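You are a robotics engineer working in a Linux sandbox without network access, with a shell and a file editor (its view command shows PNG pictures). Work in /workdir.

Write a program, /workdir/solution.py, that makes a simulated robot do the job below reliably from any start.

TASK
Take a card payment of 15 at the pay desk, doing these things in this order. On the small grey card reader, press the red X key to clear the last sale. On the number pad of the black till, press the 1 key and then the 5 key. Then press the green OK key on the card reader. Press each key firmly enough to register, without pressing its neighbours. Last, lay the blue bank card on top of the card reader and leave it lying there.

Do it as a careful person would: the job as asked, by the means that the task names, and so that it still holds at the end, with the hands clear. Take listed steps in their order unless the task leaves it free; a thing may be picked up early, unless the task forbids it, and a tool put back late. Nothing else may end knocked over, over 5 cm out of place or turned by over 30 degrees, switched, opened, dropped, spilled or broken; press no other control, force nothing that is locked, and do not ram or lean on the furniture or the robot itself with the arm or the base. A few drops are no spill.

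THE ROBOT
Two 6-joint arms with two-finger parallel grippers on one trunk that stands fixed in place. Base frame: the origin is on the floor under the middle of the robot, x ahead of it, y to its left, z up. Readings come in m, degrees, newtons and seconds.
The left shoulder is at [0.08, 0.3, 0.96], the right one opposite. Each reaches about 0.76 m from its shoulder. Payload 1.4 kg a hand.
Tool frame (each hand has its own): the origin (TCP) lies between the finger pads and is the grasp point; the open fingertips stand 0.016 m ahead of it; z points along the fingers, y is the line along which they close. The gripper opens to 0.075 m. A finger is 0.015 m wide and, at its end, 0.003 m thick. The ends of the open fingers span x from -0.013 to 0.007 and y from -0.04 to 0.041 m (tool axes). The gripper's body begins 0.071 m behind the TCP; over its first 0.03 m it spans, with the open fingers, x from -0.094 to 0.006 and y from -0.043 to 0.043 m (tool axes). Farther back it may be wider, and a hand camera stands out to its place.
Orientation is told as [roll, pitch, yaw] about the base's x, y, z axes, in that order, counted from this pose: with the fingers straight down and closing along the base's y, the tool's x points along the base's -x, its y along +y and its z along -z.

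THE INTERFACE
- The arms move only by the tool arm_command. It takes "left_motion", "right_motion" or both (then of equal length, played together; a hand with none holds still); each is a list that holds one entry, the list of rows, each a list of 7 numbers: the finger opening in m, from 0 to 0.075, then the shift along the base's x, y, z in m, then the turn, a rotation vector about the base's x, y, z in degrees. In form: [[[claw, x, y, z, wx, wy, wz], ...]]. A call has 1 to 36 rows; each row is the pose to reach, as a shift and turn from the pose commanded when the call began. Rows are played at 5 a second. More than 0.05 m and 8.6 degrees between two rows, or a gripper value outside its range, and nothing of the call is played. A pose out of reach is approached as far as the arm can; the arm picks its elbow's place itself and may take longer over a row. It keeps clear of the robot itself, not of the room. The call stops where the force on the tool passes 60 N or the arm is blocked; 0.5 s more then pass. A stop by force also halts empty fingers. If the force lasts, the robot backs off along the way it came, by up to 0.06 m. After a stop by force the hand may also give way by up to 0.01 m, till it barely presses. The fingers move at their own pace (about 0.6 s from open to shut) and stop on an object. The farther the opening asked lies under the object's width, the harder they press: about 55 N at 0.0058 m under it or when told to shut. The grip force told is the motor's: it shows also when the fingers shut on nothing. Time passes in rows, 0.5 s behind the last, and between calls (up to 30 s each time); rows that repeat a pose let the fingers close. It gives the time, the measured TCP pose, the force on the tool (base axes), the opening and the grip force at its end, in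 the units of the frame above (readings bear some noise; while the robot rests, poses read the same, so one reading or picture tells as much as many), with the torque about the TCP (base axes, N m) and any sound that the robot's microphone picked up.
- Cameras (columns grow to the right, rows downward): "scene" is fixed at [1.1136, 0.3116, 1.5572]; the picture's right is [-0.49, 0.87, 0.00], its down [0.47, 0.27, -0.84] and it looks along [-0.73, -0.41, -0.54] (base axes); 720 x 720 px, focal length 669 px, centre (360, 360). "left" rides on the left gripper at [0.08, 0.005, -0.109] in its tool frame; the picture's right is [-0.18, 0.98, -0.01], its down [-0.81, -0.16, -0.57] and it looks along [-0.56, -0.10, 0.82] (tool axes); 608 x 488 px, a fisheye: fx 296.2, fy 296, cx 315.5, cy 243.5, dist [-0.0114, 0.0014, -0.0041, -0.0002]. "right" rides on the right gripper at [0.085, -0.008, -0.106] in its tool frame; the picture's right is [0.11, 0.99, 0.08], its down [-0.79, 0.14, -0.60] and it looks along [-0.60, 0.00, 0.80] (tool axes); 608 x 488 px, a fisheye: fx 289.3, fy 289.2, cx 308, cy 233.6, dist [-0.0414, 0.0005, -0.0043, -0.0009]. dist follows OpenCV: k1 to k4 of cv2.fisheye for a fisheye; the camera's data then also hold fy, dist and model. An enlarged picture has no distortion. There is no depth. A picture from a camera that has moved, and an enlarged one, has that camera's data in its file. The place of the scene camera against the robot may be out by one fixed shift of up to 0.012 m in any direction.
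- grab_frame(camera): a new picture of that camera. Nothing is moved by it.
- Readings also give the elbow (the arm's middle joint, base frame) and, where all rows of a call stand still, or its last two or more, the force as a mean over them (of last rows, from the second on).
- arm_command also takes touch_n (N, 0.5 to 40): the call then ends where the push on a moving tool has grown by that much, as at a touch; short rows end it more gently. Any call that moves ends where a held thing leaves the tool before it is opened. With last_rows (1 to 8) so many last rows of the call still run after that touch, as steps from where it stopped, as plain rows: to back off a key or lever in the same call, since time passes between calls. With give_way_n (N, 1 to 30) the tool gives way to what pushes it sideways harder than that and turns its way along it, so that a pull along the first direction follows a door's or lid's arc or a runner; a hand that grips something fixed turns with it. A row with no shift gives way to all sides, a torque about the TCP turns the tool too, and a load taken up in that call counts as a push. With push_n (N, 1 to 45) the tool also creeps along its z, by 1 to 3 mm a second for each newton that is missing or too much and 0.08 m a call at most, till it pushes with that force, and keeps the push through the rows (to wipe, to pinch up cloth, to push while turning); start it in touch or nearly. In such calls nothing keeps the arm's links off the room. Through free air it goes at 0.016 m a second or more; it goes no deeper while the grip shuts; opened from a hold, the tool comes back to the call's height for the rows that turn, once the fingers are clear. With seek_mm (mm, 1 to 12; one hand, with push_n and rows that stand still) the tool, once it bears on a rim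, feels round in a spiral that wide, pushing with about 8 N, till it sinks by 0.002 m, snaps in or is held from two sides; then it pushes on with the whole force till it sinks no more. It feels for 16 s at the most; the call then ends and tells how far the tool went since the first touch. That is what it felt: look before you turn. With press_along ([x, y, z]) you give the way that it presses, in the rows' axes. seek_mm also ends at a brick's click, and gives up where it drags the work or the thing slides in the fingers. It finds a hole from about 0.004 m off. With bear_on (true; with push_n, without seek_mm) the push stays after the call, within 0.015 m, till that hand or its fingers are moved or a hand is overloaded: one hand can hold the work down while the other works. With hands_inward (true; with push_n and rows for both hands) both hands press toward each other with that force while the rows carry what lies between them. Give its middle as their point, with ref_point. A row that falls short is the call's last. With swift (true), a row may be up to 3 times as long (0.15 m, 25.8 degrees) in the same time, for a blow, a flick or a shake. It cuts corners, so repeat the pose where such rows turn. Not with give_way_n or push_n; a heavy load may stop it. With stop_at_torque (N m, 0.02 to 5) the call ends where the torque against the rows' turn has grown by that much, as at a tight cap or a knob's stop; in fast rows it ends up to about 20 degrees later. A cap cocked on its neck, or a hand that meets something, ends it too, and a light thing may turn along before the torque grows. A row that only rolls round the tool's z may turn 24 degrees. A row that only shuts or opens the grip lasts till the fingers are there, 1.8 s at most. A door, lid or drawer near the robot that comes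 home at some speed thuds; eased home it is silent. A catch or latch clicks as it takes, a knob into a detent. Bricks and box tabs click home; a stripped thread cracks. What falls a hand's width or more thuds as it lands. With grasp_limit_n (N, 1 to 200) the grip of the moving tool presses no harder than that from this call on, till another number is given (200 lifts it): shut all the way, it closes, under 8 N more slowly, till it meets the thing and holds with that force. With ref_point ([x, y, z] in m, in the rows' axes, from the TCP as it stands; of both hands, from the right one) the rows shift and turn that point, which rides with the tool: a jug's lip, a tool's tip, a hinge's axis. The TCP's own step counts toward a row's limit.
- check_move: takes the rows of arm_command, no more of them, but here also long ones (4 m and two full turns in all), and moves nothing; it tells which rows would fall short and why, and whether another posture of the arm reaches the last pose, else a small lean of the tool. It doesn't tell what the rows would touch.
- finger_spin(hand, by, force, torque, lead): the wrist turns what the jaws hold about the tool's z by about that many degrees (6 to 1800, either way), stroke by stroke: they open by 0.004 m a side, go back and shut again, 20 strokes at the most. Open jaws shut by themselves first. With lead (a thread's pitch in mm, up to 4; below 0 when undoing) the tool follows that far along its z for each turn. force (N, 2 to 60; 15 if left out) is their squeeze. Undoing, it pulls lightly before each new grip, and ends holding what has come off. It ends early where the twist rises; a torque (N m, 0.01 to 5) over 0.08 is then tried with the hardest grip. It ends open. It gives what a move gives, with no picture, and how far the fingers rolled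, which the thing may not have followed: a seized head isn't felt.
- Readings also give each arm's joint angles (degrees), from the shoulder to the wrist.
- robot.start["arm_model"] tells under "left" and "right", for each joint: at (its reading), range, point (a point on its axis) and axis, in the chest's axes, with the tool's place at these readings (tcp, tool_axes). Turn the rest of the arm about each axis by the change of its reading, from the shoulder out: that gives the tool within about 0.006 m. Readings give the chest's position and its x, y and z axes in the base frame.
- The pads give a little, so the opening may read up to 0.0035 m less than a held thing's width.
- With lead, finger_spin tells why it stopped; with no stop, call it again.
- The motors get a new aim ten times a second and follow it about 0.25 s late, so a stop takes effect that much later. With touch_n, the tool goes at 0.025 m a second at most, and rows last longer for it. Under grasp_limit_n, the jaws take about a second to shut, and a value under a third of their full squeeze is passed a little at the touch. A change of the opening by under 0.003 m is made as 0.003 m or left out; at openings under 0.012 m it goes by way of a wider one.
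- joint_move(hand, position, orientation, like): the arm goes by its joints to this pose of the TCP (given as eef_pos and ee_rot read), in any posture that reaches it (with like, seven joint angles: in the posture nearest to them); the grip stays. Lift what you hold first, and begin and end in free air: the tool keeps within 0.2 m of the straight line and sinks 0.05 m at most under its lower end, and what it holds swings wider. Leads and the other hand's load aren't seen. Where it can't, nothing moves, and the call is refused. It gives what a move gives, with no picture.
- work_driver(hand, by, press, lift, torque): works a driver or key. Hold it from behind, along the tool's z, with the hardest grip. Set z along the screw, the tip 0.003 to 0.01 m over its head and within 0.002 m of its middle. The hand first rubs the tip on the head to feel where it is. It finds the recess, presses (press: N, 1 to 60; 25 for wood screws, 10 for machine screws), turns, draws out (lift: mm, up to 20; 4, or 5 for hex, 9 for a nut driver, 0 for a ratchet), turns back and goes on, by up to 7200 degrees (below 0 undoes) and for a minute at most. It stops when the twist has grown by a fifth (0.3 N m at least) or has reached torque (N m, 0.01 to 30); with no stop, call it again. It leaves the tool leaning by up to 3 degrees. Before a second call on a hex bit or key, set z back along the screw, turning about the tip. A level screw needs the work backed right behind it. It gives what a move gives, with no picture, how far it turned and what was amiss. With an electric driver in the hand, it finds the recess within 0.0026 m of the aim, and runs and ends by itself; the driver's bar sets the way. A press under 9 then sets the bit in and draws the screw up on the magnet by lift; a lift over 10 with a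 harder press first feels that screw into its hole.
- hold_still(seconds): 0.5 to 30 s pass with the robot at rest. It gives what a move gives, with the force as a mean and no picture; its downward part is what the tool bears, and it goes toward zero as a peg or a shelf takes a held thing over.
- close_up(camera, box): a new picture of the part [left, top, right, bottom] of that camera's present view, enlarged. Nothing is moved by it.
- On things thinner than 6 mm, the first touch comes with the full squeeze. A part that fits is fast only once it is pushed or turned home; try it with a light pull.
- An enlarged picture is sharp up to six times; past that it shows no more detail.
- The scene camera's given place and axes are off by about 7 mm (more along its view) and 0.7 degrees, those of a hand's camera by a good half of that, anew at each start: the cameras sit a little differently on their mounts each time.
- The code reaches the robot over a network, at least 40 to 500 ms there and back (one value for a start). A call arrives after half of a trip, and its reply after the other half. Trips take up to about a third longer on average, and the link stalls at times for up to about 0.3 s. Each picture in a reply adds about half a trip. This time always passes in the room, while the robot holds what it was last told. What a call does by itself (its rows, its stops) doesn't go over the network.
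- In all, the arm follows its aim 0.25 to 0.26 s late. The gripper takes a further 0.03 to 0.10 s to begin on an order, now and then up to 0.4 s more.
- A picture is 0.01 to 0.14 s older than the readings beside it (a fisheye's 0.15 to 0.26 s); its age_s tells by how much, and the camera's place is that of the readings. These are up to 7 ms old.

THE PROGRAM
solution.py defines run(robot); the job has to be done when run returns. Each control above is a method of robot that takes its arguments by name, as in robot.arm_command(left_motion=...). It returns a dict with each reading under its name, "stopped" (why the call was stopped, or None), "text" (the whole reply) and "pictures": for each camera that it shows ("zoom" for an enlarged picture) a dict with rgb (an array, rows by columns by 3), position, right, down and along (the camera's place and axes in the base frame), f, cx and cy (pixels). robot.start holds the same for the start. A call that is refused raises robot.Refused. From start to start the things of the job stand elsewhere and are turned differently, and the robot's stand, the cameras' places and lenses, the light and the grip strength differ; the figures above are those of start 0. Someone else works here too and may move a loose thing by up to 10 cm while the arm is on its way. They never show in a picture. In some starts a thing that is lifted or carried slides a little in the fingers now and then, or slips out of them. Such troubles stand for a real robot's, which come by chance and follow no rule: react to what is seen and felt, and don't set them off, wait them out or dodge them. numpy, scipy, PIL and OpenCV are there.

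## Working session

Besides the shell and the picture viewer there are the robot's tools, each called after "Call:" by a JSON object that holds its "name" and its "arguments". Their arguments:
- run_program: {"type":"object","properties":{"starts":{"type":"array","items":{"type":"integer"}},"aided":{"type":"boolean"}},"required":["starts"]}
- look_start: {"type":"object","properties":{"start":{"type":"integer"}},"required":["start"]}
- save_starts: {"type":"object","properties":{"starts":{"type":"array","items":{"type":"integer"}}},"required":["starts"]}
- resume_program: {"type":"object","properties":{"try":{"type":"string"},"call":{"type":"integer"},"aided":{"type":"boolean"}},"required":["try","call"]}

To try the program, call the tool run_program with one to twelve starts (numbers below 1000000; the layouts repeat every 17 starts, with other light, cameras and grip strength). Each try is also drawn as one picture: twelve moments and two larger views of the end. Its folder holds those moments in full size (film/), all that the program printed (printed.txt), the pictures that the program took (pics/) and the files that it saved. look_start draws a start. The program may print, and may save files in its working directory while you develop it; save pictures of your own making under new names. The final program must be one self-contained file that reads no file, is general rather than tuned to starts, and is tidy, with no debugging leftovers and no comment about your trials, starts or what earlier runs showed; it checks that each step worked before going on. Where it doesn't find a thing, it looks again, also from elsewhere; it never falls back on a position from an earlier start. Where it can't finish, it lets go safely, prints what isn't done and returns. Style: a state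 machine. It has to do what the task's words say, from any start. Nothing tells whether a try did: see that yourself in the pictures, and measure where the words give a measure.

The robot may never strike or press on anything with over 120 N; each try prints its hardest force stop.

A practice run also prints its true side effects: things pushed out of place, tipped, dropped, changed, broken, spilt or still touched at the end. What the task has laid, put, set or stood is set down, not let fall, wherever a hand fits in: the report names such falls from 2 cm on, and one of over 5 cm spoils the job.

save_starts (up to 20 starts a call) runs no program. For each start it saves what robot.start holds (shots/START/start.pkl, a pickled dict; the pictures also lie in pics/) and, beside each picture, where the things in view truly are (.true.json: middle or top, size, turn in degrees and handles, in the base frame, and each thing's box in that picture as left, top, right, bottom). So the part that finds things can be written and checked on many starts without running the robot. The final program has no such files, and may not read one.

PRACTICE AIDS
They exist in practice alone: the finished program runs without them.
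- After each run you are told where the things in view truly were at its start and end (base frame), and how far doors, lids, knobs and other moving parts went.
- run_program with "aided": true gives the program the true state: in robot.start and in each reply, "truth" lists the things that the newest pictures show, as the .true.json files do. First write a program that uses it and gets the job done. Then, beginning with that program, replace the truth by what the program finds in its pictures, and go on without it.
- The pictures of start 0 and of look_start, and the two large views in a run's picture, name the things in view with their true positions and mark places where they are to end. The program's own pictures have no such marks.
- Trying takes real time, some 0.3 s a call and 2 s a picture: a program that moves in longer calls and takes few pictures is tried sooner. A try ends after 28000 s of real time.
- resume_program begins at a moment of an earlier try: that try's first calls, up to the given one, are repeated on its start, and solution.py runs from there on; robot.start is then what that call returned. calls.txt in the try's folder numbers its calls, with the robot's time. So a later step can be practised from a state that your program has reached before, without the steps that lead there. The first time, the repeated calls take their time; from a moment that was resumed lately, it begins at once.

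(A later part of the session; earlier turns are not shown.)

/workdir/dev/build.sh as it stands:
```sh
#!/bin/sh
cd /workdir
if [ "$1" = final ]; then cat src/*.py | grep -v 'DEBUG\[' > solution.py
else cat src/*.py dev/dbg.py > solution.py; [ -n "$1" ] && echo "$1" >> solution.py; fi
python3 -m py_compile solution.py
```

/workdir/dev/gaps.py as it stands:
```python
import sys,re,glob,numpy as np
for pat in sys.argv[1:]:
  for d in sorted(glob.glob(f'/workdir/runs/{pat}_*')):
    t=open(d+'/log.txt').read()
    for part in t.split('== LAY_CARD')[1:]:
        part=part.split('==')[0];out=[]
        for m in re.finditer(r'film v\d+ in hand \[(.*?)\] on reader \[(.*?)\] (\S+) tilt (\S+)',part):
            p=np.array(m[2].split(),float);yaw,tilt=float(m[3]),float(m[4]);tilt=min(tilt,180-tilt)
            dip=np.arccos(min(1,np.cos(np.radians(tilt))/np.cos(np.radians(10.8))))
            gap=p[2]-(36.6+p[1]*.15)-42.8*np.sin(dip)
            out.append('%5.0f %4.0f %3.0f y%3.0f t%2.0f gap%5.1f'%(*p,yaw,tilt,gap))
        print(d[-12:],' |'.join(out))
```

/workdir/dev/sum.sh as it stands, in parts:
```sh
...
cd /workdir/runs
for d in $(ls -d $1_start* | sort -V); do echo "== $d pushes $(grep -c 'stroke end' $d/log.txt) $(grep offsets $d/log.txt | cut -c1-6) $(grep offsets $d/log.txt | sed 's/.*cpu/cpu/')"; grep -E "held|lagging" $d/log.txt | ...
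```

Call:
{"name": "resume_program", "arguments": {"try": "044_start5113", "call": 100, "aided": true}}

```text
start 5113: the program ran to its end; ended at 198 s after 19 calls; force stops 0; side effects: none; picture: runs/053_start5113/film.png
truly, at the start (base frame, m): card reader cancel key middle [0.54, 0.091, 0.934], slid to -0.0 (shut 0.0, open 0.002); till one key middle [0.663, -0.315, 1.07], slid to -0.0 (shut 0.0, open 0.002); till five key middle [0.685, -0.34, 1.077], slid to -0.0 (shut 0.0, open 0.002); card reader enter key middle [0.535, 0.058, 0.934], slid to -0.0 (shut 0.0, open 0.002); bank card middle [0.46, 0.07, 0.91], turned 8.0 degrees; card reader middle [0.61, 0.062, 0.936], turned -100.0 degrees; salad token middle [0.446, 0.35, 0.912], turned 8.0 degrees; salad token middle [0.433, 0.461, 0.912], turned -12.0 degrees; salad token middle [0.515, 0.373, 0.912], turned 137.0 degrees; salad token middle [0.434, 0.556, 0.912], turned -118.0 degrees; index card middle [0.603, 0.393, 0.91], turned -88.0 degrees; salad token middle [0.497, 0.552, 0.912], turned 170.0 degrees; grow kit middle [0.51, -0.19, 0.626], turned -93.0 degrees; card reader five key middle [0.569, 0.069, 0.94], slid to -0.0 (shut 0.0, open 0.002); bags drawer middle [0.541, 0.527, 0.713], slid to 0.0341 (shut 0.0, open 0.334); cotton wrapping cloth middle [0.584, 0.376, 0.653], its own corners [[0.464, 0.504, 0.654], [0.455, 0.265, 0.653], [0.696, 0.254, 0.654], [0.705, 0.492, 0.653]], 100% lying open
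truly, at the end (base frame, m): card reader cancel key middle [0.545, 0.089, 0.934], slid to -0.0 (shut 0.0, open 0.002); till one key middle [0.663, -0.315, 1.07], slid to -0.0 (shut 0.0, open 0.002); till five key middle [0.685, -0.34, 1.077], slid to -0.0 (shut 0.0, open 0.002); card reader enter key middle [0.54, 0.056, 0.934], slid to -0.0 (shut 0.0, open 0.002); bank card middle [0.602, 0.079, 0.945], turned -81.0 degrees; card reader middle [0.615, 0.061, 0.936], turned -99.0 degrees; salad token middle [0.433, 0.461, 0.912], turned -12.0 degrees; salad token middle [0.434, 0.556, 0.912], turned -118.0 degrees; salad token middle [0.497, 0.552, 0.912], turned 170.0 degrees; index card middle [0.603, 0.393, 0.91], turned -88.0 degrees; till cash key middle [0.637, -0.459, 1.063], slid to -0.0 (shut 0.0, open 0.002)
truly, parts that move: card reader cancel key slides from 0 (shut) to 2 (open) mm: -0 at the start, -0 to 2 on the way, -0 at the end; till one key slides from 0 (shut) to 2 (open) mm: -0 at the start, -0 to 2 on the way, -0 at the end; till five key slides from 0 (shut) to 2 (open) mm: -0 at the start, -0 to 2 on the way, -0 at the end; card reader enter key slides from 0 (shut) to 2 (open) mm: -0 at the start, -0 to 2 on the way, -0 at the end; card reader five key slides from 0 (shut) to 2 (open) mm: -0 at the start, -0 to -0 on the way, -0 at the end; bags drawer slides from 0 (shut) to 334 (open) mm: 34.1 at the start, 34.1 to 34.1 on the way, 34.1 at the end; till cash key slides from 0 (shut) to 2 (open) mm: -0 at the start, -0 to -0 on the way, -0 at the end; till cash drawer slides from 0 (shut) to 300 (open) mm: 0 at the start, 0 to 0 on the way, 0 at the end
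The payment is taken and the card lies on the card reader.
```

```bash
cd /workdir && python3 dev/gaps.py 052 053; grep "plan" runs/053*/log.txt | head -3
```

```text
052_start206    14    1  54 y  0 t22 gap  3.6 |   12   -0  52 y  0 t21 gap  1.6 |   14   -1  46 y  2 t18 gap -0.7 |   11   -0  42 y  6 t13 gap -0.5 |   11   -4  36 y  4 t11 gap -2.0
53_start5113   -17  -13  52 y 23 t18 gap  7.1 |  -17  -16  48 y 22 t17 gap  3.5 |  -17  -16  44 y 22 t14 gap  2.6 |  -17  -16  40 y 18 t12 gap  2.3 |  -16  -16  36 y 18 t 6 gap  1.3
  0.0 plan 18.4 [ -1.1  53.5  61.2  19.9 -69.8 -36.8]
  0.0 plan 2.0 [ -3.6  34.4  78.1  13.9 -46.6 -51.4]
167.6 plan 17.8 [ -1.2  52.   63.2  18.6 -69.5 -37.5]
```

```bash
cd /workdir && grep film runs/053*/log.txt | tail -1 | sed 's/.*on reader//'; dev/build.sh final && cp solution.py dev/final_candidate2.py && md5sum solution.py && awk 'length>120{print "long:",NR}' solution.py; grep -n "DEBUG\|open(\|truth\|pickle" solution.py; diff dev/final_candidate1.py solution.py | grep '^>' | cut -c1-130
```

```text
 [-15.7 -15.7  35.5] 18 tilt 174 reader [615.  61.]
e3154ac6633c8c9cec965bf936bd1a40  solution.py
>         score = blue_share(rim < 0) - blue_share(abs(rim - 0.006) < 0.004)
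>     return deck @ card if score > 0.7 and box_distance(card.p, READER_HALF) < -0.007 else None
>     away = [low.shifted(-card.R @ [way_out + back, 0, down]) for back, down in ((0, 0), (0.004, 0.013), (0.03, 0.013))]
>     """Poses for laying the card across the reader's middle, below the hump at its upper end.
> 
>     The card's far end stays short of the reader's far edge, where it could catch; its near end overhangs."""
>         short = CARD_HALF[0] * cos + CARD_HALF[1] * sin - READER_HALF[0] + 0.008
>         card = reader @ DECK @ upright([-side * short, up_slope, 0], skew + 180 * (side < 0))
>         way_out = (READER_HALF[0] + 0.005 + FINGER_FACE * sin - short) / cos + CARD_HALF[0] - HELD_LENGTH
>         yield (skew / 18) ** 2 + ((dip - 14) / 8) ** 2, lowering_poses(card, dip, roll, max(way_out, 0.0))
>         nearest = np.min([room(to_devices, finger + share * way) for share in (0, 0.6, 1.2)], 0)
>         cost = (cost + 1 + (turns / 0.6) ** 2 + shortfall(-away, 0, 0.15) + shortfall(finger.real, 0.016, 0.003)
>                 + shortfall(nearest, 0.04, 0.008) + shortfall(nearest, 0.016, 0.001)
>                 + shortfall(room(to_things, finger), 0.016, 0.004))
>         for force in (8, 12, 18):
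>         hand, rest = self.left, hold.shifted(-0.006 * UP)
>         down, back = hand.line(rest, low), hand.line(low, out) + hand.line(out, sunk) + hand.line(sunk, clear)
>         hand.follow(hand.line(hold, rest), 0.03, -0.6 * UP)
```

Call:
{"name": "run_program", "arguments": {"starts": [6001,6002,6003,6004,6005,6006,6007,6008,6009]}}

```text
start 6001: the program ran to its end; ended at 286 s after 169 calls; force stops 0; side effects: none; picture: runs/054_start6001/film.png
truly, at the start (base frame, m): card reader cancel key middle [0.557, -0.003, 0.924], slid to -0.0 (shut 0.0, open 0.002); till one key middle [0.65, -0.27, 1.061], slid to -0.0 (shut 0.0, open 0.002); till five key middle [0.672, -0.295, 1.068], slid to -0.0 (shut 0.0, open 0.002); card reader enter key middle [0.563, 0.029, 0.924], slid to -0.0 (shut 0.0, open 0.002); bank card middle [0.565, 0.144, 0.9], turned -175.0 degrees; card reader middle [0.488, 0.027, 0.926], turned 79.0 degrees; salad token middle [0.461, 0.325, 0.902], turned -66.0 degrees; salad token middle [0.532, 0.382, 0.902], turned -169.0 degrees; salad token middle [0.506, 0.444, 0.902], turned -104.0 degrees; salad token middle [0.506, 0.517, 0.902], turned -148.0 degrees; grow kit middle [0.481, -0.44, 0.617], turned -70.0 degrees; salad token middle [0.428, 0.629, 0.902], turned -131.0 degrees; grow kit middle [0.491, -0.264, 0.617], turned -79.0 degrees; card reader five key middle [0.528, 0.019, 0.93], slid to -0.0 (shut 0.0, open 0.002); index card middle [0.603, 0.526, 0.901], turned -46.0 degrees; till cash key middle [0.623, -0.414, 1.053], slid to -0.0 (shut 0.0, open 0.002)
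truly, at the end (base frame, m): card reader cancel key middle [0.557, -0.003, 0.924], slid to -0.0 (shut 0.0, open 0.002); till one key middle [0.65, -0.27, 1.061], slid to -0.0 (shut 0.0, open 0.002); till five key middle [0.672, -0.295, 1.068], slid to -0.0 (shut 0.0, open 0.002); card reader enter key middle [0.563, 0.029, 0.924], slid to -0.0 (shut 0.0, open 0.002); bank card middle [0.496, 0.04, 0.935], turned 86.0 degrees; card reader middle [0.488, 0.027, 0.926], turned 79.0 degrees; salad token middle [0.461, 0.325, 0.902], turned -66.0 degrees; salad token middle [0.506, 0.444, 0.902], turned -104.0 degrees; salad token middle [0.506, 0.517, 0.902], turned -148.0 degrees; salad token middle [0.532, 0.382, 0.902], turned -169.0 degrees; salad token middle [0.428, 0.629, 0.902], turned -131.0 degrees; till cash key middle [0.623, -0.414, 1.053], slid to -0.0 (shut 0.0, open 0.002); index card middle [0.603, 0.526, 0.901], turned -46.0 degrees; till void key middle [0.691, -0.416, 1.075], slid to -0.0 (shut 0.0, open 0.002)
truly, parts that move: card reader cancel key slides from 0 (shut) to 2 (open) mm: -0 at the start, -0 to 2 on the way, -0 at the end; till one key slides from 0 (shut) to 2 (open) mm: -0 at the start, -0 to 2 on the way, -0 at the end; till five key slides from 0 (shut) to 2 (open) mm: -0 at the start, -0 to 2 on the way, -0 at the end; card reader enter key slides from 0 (shut) to 2 (open) mm: -0 at the start, -0 to 2 on the way, -0 at the end; card reader five key slides from 0 (shut) to 2 (open) mm: -0 at the start, -0 to -0 on the way, -0 at the end; till cash key slides from 0 (shut) to 2 (open) mm: -0 at the start, -0 to -0 on the way, -0 at the end; till cash drawer slides from 0 (shut) to 300 (open) mm: 0 at the start, 0 to 0 on the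 way, 0 at the end; till void key slides from 0 (shut) to 2 (open) mm: -0 at the start, -0 to -0 on the way, -0 at the end
The payment is taken and the card lies on the card reader.

start 6002: the program ran to its end; ended at 250 s after 137 calls; force stops 0; side effects: none; picture: runs/054_start6002/film.png
truly, at the start (base frame, m): card reader cancel key middle [0.387, 0.107, 0.919], slid to -0.0 (shut 0.0, open 0.002); till one key middle [0.602, -0.317, 1.055], slid to -0.0 (shut 0.0, open 0.002); till five key middle [0.623, -0.342, 1.063], slid to -0.0 (shut 0.0, open 0.002); card reader enter key middle [0.375, 0.077, 0.919], slid to -0.0 (shut 0.0, open 0.002); bank card middle [0.521, 0.287, 0.895], turned -110.0 degrees; card reader middle [0.449, 0.065, 0.921], turned -112.0 degrees; salad token middle [0.38, 0.432, 0.897], turned -19.0 degrees; salad token middle [0.472, 0.336, 0.897], turned -77.0 degrees; salad token middle [0.471, 0.4, 0.897], turned -115.0 degrees; card reader five key middle [0.411, 0.08, 0.925], slid to -0.0 (shut 0.0, open 0.002); salad token middle [0.393, 0.518, 0.897], turned -150.0 degrees; salad token middle [0.487, 0.469, 0.897], turned 172.0 degrees; index card middle [0.585, 0.575, 0.895], turned -97.0 degrees; till cash drawer middle [0.625, -0.344, 0.931], slid to 0.0 (shut 0.0, open 0.3); ink pad middle [0.737, 0.328, 0.902], turned -136.0 degrees
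truly, at the end (base frame, m): card reader cancel key middle [0.388, 0.107, 0.919], slid to -0.0 (shut 0.0, open 0.002); till one key middle [0.602, -0.317, 1.055], slid to -0.0 (shut 0.0, open 0.002); till five key middle [0.623, -0.342, 1.063], slid to -0.0 (shut 0.0, open 0.002); card reader enter key middle [0.375, 0.076, 0.919], slid to -0.0 (shut 0.0, open 0.002); bank card middle [0.422, 0.059, 0.929], turned -143.0 degrees; card reader middle [0.45, 0.065, 0.921], turned -112.0 degrees; salad token middle [0.38, 0.432, 0.897], turned -19.0 degrees; salad token middle [0.393, 0.518, 0.897], turned -150.0 degrees; salad token middle [0.471, 0.4, 0.897], turned -115.0 degrees; salad token middle [0.472, 0.336, 0.897], turned -77.0 degrees; salad token middle [0.487, 0.469, 0.897], turned 172.0 degrees; till cash key middle [0.57, -0.459, 1.048], slid to -0.0 (shut 0.0, open 0.002); till void key middle [0.639, -0.464, 1.07], slid to -0.0 (shut 0.0, open 0.002); card reader five key middle [0.412, 0.08, 0.925], slid to -0.0 (shut 0.0, open 0.002); index card middle [0.585, 0.575, 0.895], turned -97.0 degrees; till cash drawer middle [0.625, -0.344, 0.931], slid to 0.0 (shut 0.0, open 0.3)
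truly, parts that move: card reader cancel key slides from 0 (shut) to 2 (open) mm: -0 at the start, -0 to 2 on the way, -0 at the end; till one key slides from 0 (shut) to 2 (open) mm: -0 at the start, -0 to 2 on the way, -0 at the end; till five key slides from 0 (shut) to 2 (open) mm: -0 at the start, -0 to 2 on the way, -0 at the end; card reader enter key slides from 0 (shut) to 2 (open) mm: -0 at the start, -0 to 2 on the way, -0 at the end; card reader five key slides from 0 (shut) to 2 (open) mm: -0 at the start, -0 to -0 on the way, -0 at the end; till cash drawer slides from 0 (shut) to 300 (open) mm: 0 at the start, 0 to 0 on the way, 0 at the end; till cash key slides from 0 (shut) to 2 (open) mm: -0 at the start, -0 to -0 on the way, -0 at the end; till void key slides from 0 (shut) to 2 (open) mm: -0 at the start, -0 to -0 on the way, -0 at the end
The payment is taken and the card lies on the card reader.

start 6003: the program ran to its end; ended at 199 s after 116 calls; force stops 0; side effects: none; picture: runs/054_start6003/film.png
truly, at the start (base frame, m): card reader cancel key middle [0.664, 0.166, 0.927], slid to -0.0 (shut 0.0, open 0.002); till one key middle [0.617, -0.203, 1.064], slid to -0.0 (shut 0.0, open 0.002); till five key middle [0.639, -0.228, 1.071], slid to -0.0 (shut 0.0, open 0.002); card reader enter key middle [0.632, 0.174, 0.927], slid to -0.0 (shut 0.0, open 0.002); bank card middle [0.449, 0.159, 0.903], turned -23.0 degrees; card reader middle [0.63, 0.099, 0.929], turned 166.0 degrees; salad token middle [0.425, 0.386, 0.905], turned -62.0 degrees; salad token middle [0.46, 0.465, 0.905], turned -138.0 degrees; salad token middle [0.473, 0.526, 0.905], turned 99.0 degrees; salad token middle [0.434,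 0.605, 0.905], turned -151.0 degrees; index card middle [0.572, 0.503, 0.904], turned -130.0 degrees; till cash key middle [0.588, -0.346, 1.056], slid to -0.0 (shut 0.0, open 0.002); card reader five key middle [0.64, 0.139, 0.933], slid to -0.0 (shut 0.0, open 0.002); rubber stamp middle [0.724, 0.334, 0.942], turned -72.0 degrees; till void key middle [0.656, -0.349, 1.078], slid to -0.0 (shut 0.0, open 0.002)
truly, at the end (base frame, m): card reader cancel key middle [0.665, 0.165, 0.927], slid to -0.0 (shut 0.0, open 0.002); till one key middle [0.617, -0.203, 1.064], slid to -0.0 (shut 0.0, open 0.002); till five key middle [0.639, -0.228, 1.071], slid to -0.0 (shut 0.0, open 0.002); card reader enter key middle [0.633, 0.173, 0.927], slid to -0.0 (shut 0.0, open 0.002); bank card middle [0.626, 0.106, 0.938], turned -15.0 degrees; card reader middle [0.631, 0.098, 0.929], turned 165.0 degrees; salad token middle [0.425, 0.386, 0.905], turned -62.0 degrees; salad token middle [0.46, 0.465, 0.905], turned -138.0 degrees; salad token middle [0.473, 0.526, 0.905], turned 99.0 degrees; salad token middle [0.434, 0.605, 0.905], turned -151.0 degrees; till cash key middle [0.588, -0.346, 1.056], slid to -0.0 (shut 0.0, open 0.002); index card middle [0.572, 0.503, 0.904], turned -130.0 degrees; till void key middle [0.656, -0.349, 1.078], slid to -0.0 (shut 0.0, open 0.002); salad token middle [0.48, 0.702, 0.905], turned -67.0 degrees; till cash drawer middle [0.641, -0.23, 0.939], slid to 0.0 (shut 0.0, open 0.3)
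truly, parts that move: card reader cancel key slides from 0 (shut) to 2 (open) mm: -0 at the start, -0 to 2 on the way, -0 at the end; till one key slides from 0 (shut) to 2 (open) mm: -0 at the start, -0 to 2 on the way, -0 at the end; till five key slides from 0 (shut) to 2 (open) mm: -0 at the start, -0 to 2 on the way, -0 at the end; card reader enter key slides from 0 (shut) to 2 (open) mm: -0 at the start, -0 to 2 on the way, -0 at the end; till cash key slides from 0 (shut) to 2 (open) mm: -0 at the start, -0 to -0 on the way, -0 at the end; card reader five key slides from 0 (shut) to 2 (open) mm: -0 at the start, -0 to -0 on the way, -0 at the end; till void key slides from 0 (shut) to 2 (open) mm: -0 at the start, -0 to -0 on the way, -0 at the end; till cash drawer slides from 0 (shut) to 300 (open) mm: 0 at the start, 0 to 0 on the way, 0 at the end
The payment is taken and the card lies on the card reader.

start 6004: the program ran to its end; ended at 250 s after 120 calls; force stops 0; side effects: none; picture: runs/054_start6004/film.png
truly, at the start (base frame, m): card reader cancel key middle [0.54, 0.241, 0.916], slid to -0.0 (shut 0.0, open 0.002); till one key middle [0.644, -0.281, 1.052], slid to -0.0 (shut 0.0, open 0.002); till five key middle [0.665, -0.307, 1.06], slid to -0.0 (shut 0.0, open 0.002); card reader enter key middle [0.514, 0.22, 0.916], slid to -0.0 (shut 0.0, open 0.002); bank card middle [0.416, 0.238, 0.892], turned 22.0 degrees; card reader middle [0.572, 0.172, 0.918], turned -142.0 degrees; salad token middle [0.536, 0.341, 0.894], turned -69.0 degrees; salad token middle [0.499, 0.444, 0.894], turned -65.0 degrees; card reader five key middle [0.547, 0.205, 0.922], slid to -0.0 (shut 0.0, open 0.002); salad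 token middle [0.478, 0.52, 0.894], turned 167.0 degrees; salad token middle [0.557, 0.446, 0.894], turned 171.0 degrees; till cash key middle [0.61, -0.423, 1.045], slid to -0.0 (shut 0.0, open 0.002); salad token middle [0.549, 0.555, 0.894], turned -69.0 degrees; till void key middle [0.679, -0.428, 1.067], slid to -0.0 (shut 0.0, open 0.002)
truly, at the end (base frame, m): card reader cancel key middle [0.541, 0.24, 0.916], slid to -0.0 (shut 0.0, open 0.002); till one key middle [0.644, -0.281, 1.052], slid to -0.0 (shut 0.0, open 0.002); till five key middle [0.665, -0.307, 1.06], slid to -0.0 (shut 0.0, open 0.002); card reader enter key middle [0.514, 0.22, 0.916], slid to -0.0 (shut 0.0, open 0.002); bank card middle [0.563, 0.174, 0.927], turned 36.0 degrees; card reader middle [0.572, 0.172, 0.918], turned -142.0 degrees; salad token middle [0.478, 0.52, 0.894], turned 167.0 degrees; salad token middle [0.499, 0.444, 0.894], turned -65.0 degrees; salad token middle [0.536, 0.341, 0.894], turned -69.0 degrees; till cash key middle [0.61, -0.423, 1.045], slid to -0.0 (shut 0.0, open 0.002); salad token middle [0.557, 0.446, 0.894], turned 171.0 degrees; salad token middle [0.549, 0.555, 0.894], turned -69.0 degrees; card reader five key middle [0.547, 0.204, 0.922], slid to -0.0 (shut 0.0, open 0.002); till void key middle [0.679, -0.428, 1.067], slid to -0.0 (shut 0.0, open 0.002); till cash drawer middle [0.667, -0.308, 0.928], slid to 0.0 (shut 0.0, open 0.3)
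truly, parts that move: card reader cancel key slides from 0 (shut) to 2 (open) mm: -0 at the start, -0 to 2 on the way, -0 at the end; till one key slides from 0 (shut) to 2 (open) mm: -0 at the start, -0 to 2 on the way, -0 at the end; till five key slides from 0 (shut) to 2 (open) mm: -0 at the start, -0 to 2 on the way, -0 at the end; card reader enter key slides from 0 (shut) to 2 (open) mm: -0 at the start, -0 to 2 on the way, -0 at the end; card reader five key slides from 0 (shut) to 2 (open) mm: -0 at the start, -0 to -0 on the way, -0 at the end; till cash key slides from 0 (shut) to 2 (open) mm: -0 at the start, -0 to -0 on the way, -0 at the end; till void key slides from 0 (shut) to 2 (open) mm: -0 at the start, -0 to -0 on the way, -0 at the end; till cash drawer slides from 0 (shut) to 300 (open) mm: 0 at the start, 0 to 0 on the way, 0 at the end
The payment is taken and the card lies on the card reader.

start 6005: the program ran to its end; ended at 251 s after 125 calls; force stops 0; side effects: none; picture: runs/054_start6005/film.png
truly, at the start (base frame, m): card reader cancel key middle [0.441, 0.136, 0.923], slid to -0.0 (shut 0.0, open 0.002); till one key middle [0.637, -0.306, 1.06], slid to -0.0 (shut 0.0, open 0.002); till five key middle [0.657, -0.333, 1.067], slid to -0.0 (shut 0.0, open 0.002); card reader enter key middle [0.427, 0.107, 0.923], slid to -0.0 (shut 0.0, open 0.002); bank card middle [0.536, 0.246, 0.899], turned 80.0 degrees; card reader middle [0.5, 0.089, 0.925], turned -116.0 degrees; salad token middle [0.455, 0.434, 0.901], turned -71.0 degrees; salad token middle [0.523, 0.34, 0.901], turned -55.0 degrees; card reader five key middle [0.463, 0.107, 0.929], slid to -0.0 (shut 0.0, open 0.002); salad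 token middle [0.556, 0.432, 0.901], turned 175.0 degrees; salad token middle [0.53, 0.542, 0.901], turned -14.0 degrees; till cash key middle [0.598, -0.447, 1.052], slid to -0.0 (shut 0.0, open 0.002); salad token middle [0.57, 0.586, 0.901], turned -103.0 degrees; till void key middle [0.667, -0.454, 1.074], slid to -0.0 (shut 0.0, open 0.002)
truly, at the end (base frame, m): card reader cancel key middle [0.442, 0.136, 0.923], slid to -0.0 (shut 0.0, open 0.002); till one key middle [0.637, -0.306, 1.06], slid to -0.0 (shut 0.0, open 0.002); till five key middle [0.657, -0.333, 1.067], slid to -0.0 (shut 0.0, open 0.002); card reader enter key middle [0.428, 0.107, 0.923], slid to -0.0 (shut 0.0, open 0.002); bank card middle [0.479, 0.083, 0.934], turned 43.0 degrees; card reader middle [0.501, 0.089, 0.925], turned -116.0 degrees; salad token middle [0.455, 0.434, 0.901], turned -71.0 degrees; salad token middle [0.523, 0.34, 0.901], turned -55.0 degrees; till cash key middle [0.598, -0.447, 1.052], slid to -0.0 (shut 0.0, open 0.002); salad token middle [0.556, 0.432, 0.901], turned 175.0 degrees; salad token middle [0.53, 0.542, 0.901], turned -14.0 degrees; card reader five key middle [0.464, 0.107, 0.929], slid to -0.0 (shut 0.0, open 0.002); salad token middle [0.57, 0.586, 0.901], turned -103.0 degrees; till void key middle [0.667, -0.454, 1.074], slid to -0.0 (shut 0.0, open 0.002); till cash drawer middle [0.659, -0.334, 0.935], slid to 0.0 (shut 0.0, open 0.3)
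truly, parts that move: card reader cancel key slides from 0 (shut) to 2 (open) mm: -0 at the start, -0 to 2 on the way, -0 at the end; till one key slides from 0 (shut) to 2 (open) mm: -0 at the start, -0 to 2 on the way, -0 at the end; till five key slides from 0 (shut) to 2 (open) mm: -0 at the start, -0 to 2 on the way, -0 at the end; card reader enter key slides from 0 (shut) to 2 (open) mm: -0 at the start, -0 to 2 on the way, -0 at the end; card reader five key slides from 0 (shut) to 2 (open) mm: -0 at the start, -0 to -0 on the way, -0 at the end; till cash key slides from 0 (shut) to 2 (open) mm: -0 at the start, -0 to -0 on the way, -0 at the end; till void key slides from 0 (shut) to 2 (open) mm: -0 at the start, -0 to -0 on the way, -0 at the end; till cash drawer slides from 0 (shut) to 300 (open) mm: 0 at the start, 0 to 0 on the way, 0 at the end
The payment is taken and the card lies on the card reader.

start 6006: the program ran to its end; ended at 263 s after 141 calls; force stops 0; side effects: none; picture: runs/054_start6006/film.png
truly, at the start (base frame, m): card reader cancel key middle [0.581, 0.142, 0.917], slid to -0.0 (shut 0.0, open 0.002); till one key middle [0.675, -0.311, 1.053], slid to -0.0 (shut 0.0, open 0.002); till five key middle [0.7, -0.333, 1.061], slid to -0.0 (shut 0.0, open 0.002); card reader enter key middle [0.554, 0.123, 0.917], slid to -0.0 (shut 0.0, open 0.002); bank card middle [0.532, 0.21, 0.893], turned -163.0 degrees; card reader middle [0.61, 0.073, 0.919], turned -145.0 degrees; salad token middle [0.347, 0.385, 0.895], turned -60.0 degrees; salad token middle [0.363, 0.56, 0.895], turned 42.0 degrees; salad token middle [0.353, 0.323, 0.895], turned -40.0 degrees; salad token middle [0.463, 0.497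, 0.895], turned -159.0 degrees; salad token middle [0.431, 0.326, 0.895], turned -146.0 degrees; index card middle [0.535, 0.531, 0.893], turned -112.0 degrees; grow kit middle [0.514, -0.198, 0.612], turned -50.0 degrees; grow kit middle [0.554, -0.352, 0.612], turned -88.0 degrees; till cash drawer middle [0.703, -0.334, 0.929], slid to 0.0 (shut 0.0, open 0.3); till cash key middle [0.665, -0.457, 1.046], slid to -0.0 (shut 0.0, open 0.002)
truly, at the end (base frame, m): card reader cancel key middle [0.581, 0.142, 0.917], slid to -0.0 (shut 0.0, open 0.002); till one key middle [0.675, -0.311, 1.053], slid to -0.0 (shut 0.0, open 0.002); till five key middle [0.7, -0.333, 1.061], slid to -0.0 (shut 0.0, open 0.002); card reader enter key middle [0.554, 0.123, 0.917], slid to -0.0 (shut 0.0, open 0.002); bank card middle [0.598, 0.073, 0.927], turned -148.0 degrees; card reader middle [0.61, 0.072, 0.919], turned -145.0 degrees; salad token middle [0.347, 0.385, 0.895], turned -60.0 degrees; salad token middle [0.353, 0.323, 0.895], turned -40.0 degrees; salad token middle [0.363, 0.56, 0.895], turned 42.0 degrees; salad token middle [0.431, 0.326, 0.895], turned -146.0 degrees; salad token middle [0.463, 0.497, 0.895], turned -159.0 degrees; index card middle [0.535, 0.531, 0.893], turned -112.0 degrees; till cash key middle [0.665, -0.457, 1.046], slid to -0.0 (shut 0.0, open 0.002)
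truly, parts that move: card reader cancel key slides from 0 (shut) to 2 (open) mm: -0 at the start, -0 to 2 on the way, -0 at the end; till one key slides from 0 (shut) to 2 (open) mm: -0 at the start, -0 to 2 on the way, -0 at the end; till five key slides from 0 (shut) to 2 (open) mm: -0 at the start, -0 to 2 on the way, -0 at the end; card reader enter key slides from 0 (shut) to 2 (open) mm: -0 at the start, -0 to 2 on the way, -0 at the end; till cash drawer slides from 0 (shut) to 300 (open) mm: 0 at the start, 0 to 0 on the way, 0 at the end; till cash key slides from 0 (shut) to 2 (open) mm: -0 at the start, -0 to -0 on the way, -0 at the end; bags drawer slides from 0 (shut) to 334 (open) mm: 0 at the start, 0 to 0 on the way, 0 at the end; card reader five key slides from 0 (shut) to 2 (open) mm: -0 at the start, -0 to -0 on the way, -0 at the end
The payment is taken and the card lies on the card reader.

start 6007: the program ran to its end; ended at 257 s after 126 calls; force stops 0; side effects: none; picture: runs/054_start6007/film.png
truly, at the start (base frame, m): card reader cancel key middle [0.494, 0.194, 0.92], slid to -0.0 (shut 0.0, open 0.002); till one key middle [0.658, -0.212, 1.056], slid to -0.0 (shut 0.0, open 0.002); till five key middle [0.683, -0.234, 1.064], slid to -0.0 (shut 0.0, open 0.002); card reader enter key middle [0.461, 0.199, 0.92], slid to -0.0 (shut 0.0, open 0.002); bank card middle [0.332, 0.304, 0.896], turned -164.0 degrees; card reader middle [0.466, 0.124, 0.922], turned 171.0 degrees; salad token middle [0.322, 0.401, 0.898], turned 120.0 degrees; salad token middle [0.327, 0.544, 0.898], turned 162.0 degrees; salad token middle [0.414, 0.511, 0.898], turned -67.0 degrees; salad token middle [0.31, 0.659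, 0.898], turned -76.0 degrees; salad token middle [0.445, 0.412, 0.898], turned 164.0 degrees; grow kit middle [0.49, -0.382, 0.619], turned -76.0 degrees; grow kit middle [0.45, -0.082, 0.619], turned -82.0 degrees; index card middle [0.489, 0.702, 0.897], turned -89.0 degrees; grow kit middle [0.581, -0.253, 0.619], turned -37.0 degrees; till cash key middle [0.65, -0.358, 1.049], slid to -0.0 (shut 0.0, open 0.002)
truly, at the end (base frame, m): card reader cancel key middle [0.494, 0.194, 0.92], slid to -0.0 (shut 0.0, open 0.002); till one key middle [0.658, -0.212, 1.056], slid to -0.0 (shut 0.0, open 0.002); till five key middle [0.683, -0.234, 1.064], slid to -0.0 (shut 0.0, open 0.002); card reader enter key middle [0.461, 0.199, 0.92], slid to -0.0 (shut 0.0, open 0.002); bank card middle [0.457, 0.133, 0.931], turned 171.0 degrees; card reader middle [0.466, 0.124, 0.922], turned 171.0 degrees; salad token middle [0.322, 0.401, 0.898], turned 120.0 degrees; salad token middle [0.327, 0.544, 0.898], turned 162.0 degrees; salad token middle [0.414, 0.511, 0.898], turned -67.0 degrees; salad token middle [0.445, 0.412, 0.898], turned 164.0 degrees; salad token middle [0.31, 0.659, 0.898], turned -76.0 degrees; card reader five key middle [0.472, 0.165, 0.926], slid to -0.0 (shut 0.0, open 0.002); index card middle [0.489, 0.702, 0.897], turned -89.0 degrees; till cash key middle [0.65, -0.358, 1.049], slid to -0.0 (shut 0.0, open 0.002); ink pad middle [0.657, 0.519, 0.903], turned -134.0 degrees
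truly, parts that move: card reader cancel key slides from 0 (shut) to 2 (open) mm: -0 at the start, -0 to 2 on the way, -0 at the end; till one key slides from 0 (shut) to 2 (open) mm: -0 at the start, -0 to 2 on the way, -0 at the end; till five key slides from 0 (shut) to 2 (open) mm: -0 at the start, -0 to 2 on the way, -0 at the end; card reader enter key slides from 0 (shut) to 2 (open) mm: -0 at the start, -0 to 2 on the way, -0 at the end; till cash key slides from 0 (shut) to 2 (open) mm: -0 at the start, -0 to -0 on the way, -0 at the end; card reader five key slides from 0 (shut) to 2 (open) mm: -0 at the start, -0 to -0 on the way, -0 at the end; till cash drawer slides from 0 (shut) to 300 (open) mm: 0 at the start, 0 to 0 on the way, 0 at the end; till void key slides from 0 (shut) to 2 (open) mm: -0 at the start, -0 to -0 on the way, -0 at the end
The payment is taken and the card lies on the card reader.

start 6008: the program ran to its end; ended at 191 s after 112 calls; force stops 0; side effects: none; picture: runs/054_start6008/film.png
truly, at the start (base frame, m): card reader cancel key middle [0.629, 0.269, 0.923], slid to -0.0 (shut 0.0, open 0.002); till one key middle [0.636, -0.299, 1.06], slid to -0.0 (shut 0.0, open 0.002); till five key middle [0.657, -0.325, 1.067], slid to -0.0 (shut 0.0, open 0.002); card reader enter key middle [0.605, 0.291, 0.923], slid to -0.0 (shut 0.0, open 0.002); bank card middle [0.437, 0.247, 0.899], turned -177.0 degrees; card reader middle [0.568, 0.225, 0.925], turned 138.0 degrees; salad token middle [0.423, 0.386, 0.901], turned -6.0 degrees; salad token middle [0.414, 0.471, 0.901], turned -70.0 degrees; salad token middle [0.509, 0.385, 0.901], turned -154.0 degrees; card reader five key middle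 [0.595, 0.256, 0.93], slid to -0.0 (shut 0.0, open 0.002); salad token middle [0.545, 0.506, 0.901], turned -107.0 degrees; till cash key middle [0.605, -0.442, 1.053], slid to -0.0 (shut 0.0, open 0.002); salad token middle [0.507, 0.607, 0.901], turned -97.0 degrees; till void key middle [0.673, -0.446, 1.074], slid to -0.0 (shut 0.0, open 0.002)
truly, at the end (base frame, m): card reader cancel key middle [0.631, 0.266, 0.923], slid to -0.0 (shut 0.0, open 0.002); till one key middle [0.636, -0.299, 1.06], slid to -0.0 (shut 0.0, open 0.002); till five key middle [0.657, -0.325, 1.067], slid to -0.0 (shut 0.0, open 0.002); card reader enter key middle [0.607, 0.289, 0.923], slid to -0.0 (shut 0.0, open 0.002); bank card middle [0.571, 0.238, 0.935], turned 144.0 degrees; card reader middle [0.569, 0.224, 0.925], turned 137.0 degrees; salad token middle [0.414, 0.471, 0.901], turned -70.0 degrees; salad token middle [0.423, 0.386, 0.901], turned -6.0 degrees; salad token middle [0.509, 0.385, 0.901], turned -154.0 degrees; salad token middle [0.545, 0.506, 0.901], turned -107.0 degrees; till cash key middle [0.605, -0.442, 1.053], slid to -0.0 (shut 0.0, open 0.002); salad token middle [0.507, 0.607, 0.901], turned -97.0 degrees; card reader five key middle [0.597, 0.254, 0.93], slid to -0.0 (shut 0.0, open 0.002); till void key middle [0.673, -0.446, 1.074], slid to -0.0 (shut 0.0, open 0.002); till cash drawer middle [0.659, -0.326, 0.935], slid to 0.0 (shut 0.0, open 0.3); index card middle [0.612, 0.628, 0.9], turned -83.0 degrees
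truly, parts that move: card reader cancel key slides from 0 (shut) to 2 (open) mm: -0 at the start, -0 to 2 on the way, -0 at the end; till one key slides from 0 (shut) to 2 (open) mm: -0 at the start, -0 to 2 on the way, -0 at the end; till five key slides from 0 (shut) to 2 (open) mm: -0 at the start, -0 to 2 on the way, -0 at the end; card reader enter key slides from 0 (shut) to 2 (open) mm: -0 at the start, -0 to 2 on the way, -0 at the end; card reader five key slides from 0 (shut) to 2 (open) mm: -0 at the start, -0 to -0 on the way, -0 at the end; till cash key slides from 0 (shut) to 2 (open) mm: -0 at the start, -0 to -0 on the way, -0 at the end; till void key slides from 0 (shut) to 2 (open) mm: -0 at the start, -0 to -0 on the way, -0 at the end; till cash drawer slides from 0 (shut) to 300 (open) mm: 0 at the start, 0 to 0 on the way, 0 at the end
The payment is taken and the card lies on the card reader.

start 6009: the program ran to its end; ended at 233 s after 127 calls; force stops 0; side effects: none; picture: runs/054_start6009/film.png
truly, at the start (base frame, m): card reader cancel key middle [0.573, 0.037, 0.915], slid to -0.0 (shut 0.0, open 0.002); till one key middle [0.664, -0.258, 1.051], slid to -0.0 (shut 0.0, open 0.002); till five key middle [0.687, -0.281, 1.059], slid to -0.0 (shut 0.0, open 0.002); card reader enter key middle [0.606, 0.039, 0.915], slid to -0.0 (shut 0.0, open 0.002); bank card middle [0.458, 0.302, 0.891], turned 158.0 degrees; card reader middle [0.586, 0.111, 0.917], turned 3.0 degrees; salad token middle [0.39, 0.347, 0.893], turned 40.0 degrees; salad token middle [0.39, 0.418, 0.893], turned -118.0 degrees; salad token middle [0.456, 0.427, 0.893], turned -79.0 degrees; salad token middle [0.424, 0.546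, 0.893], turned -55.0 degrees; card reader five key middle [0.588, 0.07, 0.921], slid to -0.0 (shut 0.0, open 0.002); grow kit middle [0.502, -0.248, 0.613], turned -55.0 degrees; grow kit middle [0.467, 0.087, 0.613], turned -85.0 degrees; grow kit middle [0.499, -0.434, 0.613], turned -67.0 degrees; salad token middle [0.501, 0.564, 0.893], turned -19.0 degrees; till cash drawer middle [0.69, -0.282, 0.927], slid to 0.0 (shut 0.0, open 0.3)
truly, at the end (base frame, m): card reader cancel key middle [0.577, 0.039, 0.915], slid to -0.0 (shut 0.0, open 0.002); till one key middle [0.664, -0.258, 1.051], slid to -0.0 (shut 0.0, open 0.002); till five key middle [0.687, -0.281, 1.059], slid to -0.0 (shut 0.0, open 0.002); card reader enter key middle [0.61, 0.042, 0.915], slid to -0.0 (shut 0.0, open 0.002); bank card middle [0.578, 0.109, 0.926], turned -180.0 degrees; card reader middle [0.587, 0.114, 0.917], turned 5.0 degrees; salad token middle [0.39, 0.418, 0.893], turned -118.0 degrees; salad token middle [0.39, 0.347, 0.893], turned 40.0 degrees; salad token middle [0.456, 0.427, 0.893], turned -79.0 degrees; salad token middle [0.424, 0.546, 0.893], turned -55.0 degrees; salad token middle [0.501, 0.564, 0.893], turned -19.0 degrees; till cash key middle [0.645, -0.402, 1.044], slid to -0.0 (shut 0.0, open 0.002); index card middle [0.573, 0.57, 0.891], turned -58.0 degrees
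truly, parts that move: card reader cancel key slides from 0 (shut) to 2 (open) mm: -0 at the start, -0 to 2 on the way, -0 at the end; till one key slides from 0 (shut) to 2 (open) mm: -0 at the start, -0 to 2 on the way, -0 at the end; till five key slides from 0 (shut) to 2 (open) mm: -0 at the start, -0 to 2 on the way, -0 at the end; card reader enter key slides from 0 (shut) to 2 (open) mm: -0 at the start, -0 to 2 on the way, -0 at the end; card reader five key slides from 0 (shut) to 2 (open) mm: -0 at the start, -0 to -0 on the way, -0 at the end; till cash drawer slides from 0 (shut) to 300 (open) mm: 0 at the start, 0 to 0 on the way, 0 at the end; till cash key slides from 0 (shut) to 2 (open) mm: -0 at the start, -0 to -0 on the way, -0 at the end; till void key slides from 0 (shut) to 2 (open) mm: -0 at the start, -0 to -0 on the way, -0 at the end
The payment is taken and the card lies on the card reader.
```

```bash
cd /workdir && md5sum solution.py dev/final_candidate2.py && wc -l solution.py && ls
```

```text
e3154ac6633c8c9cec965bf936bd1a40  solution.py
e3154ac6633c8c9cec965bf936bd1a40  dev/final_candidate2.py
1632 solution.py
__pycache__
dev
pics
runs
shots
solution.py
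src
start0
```

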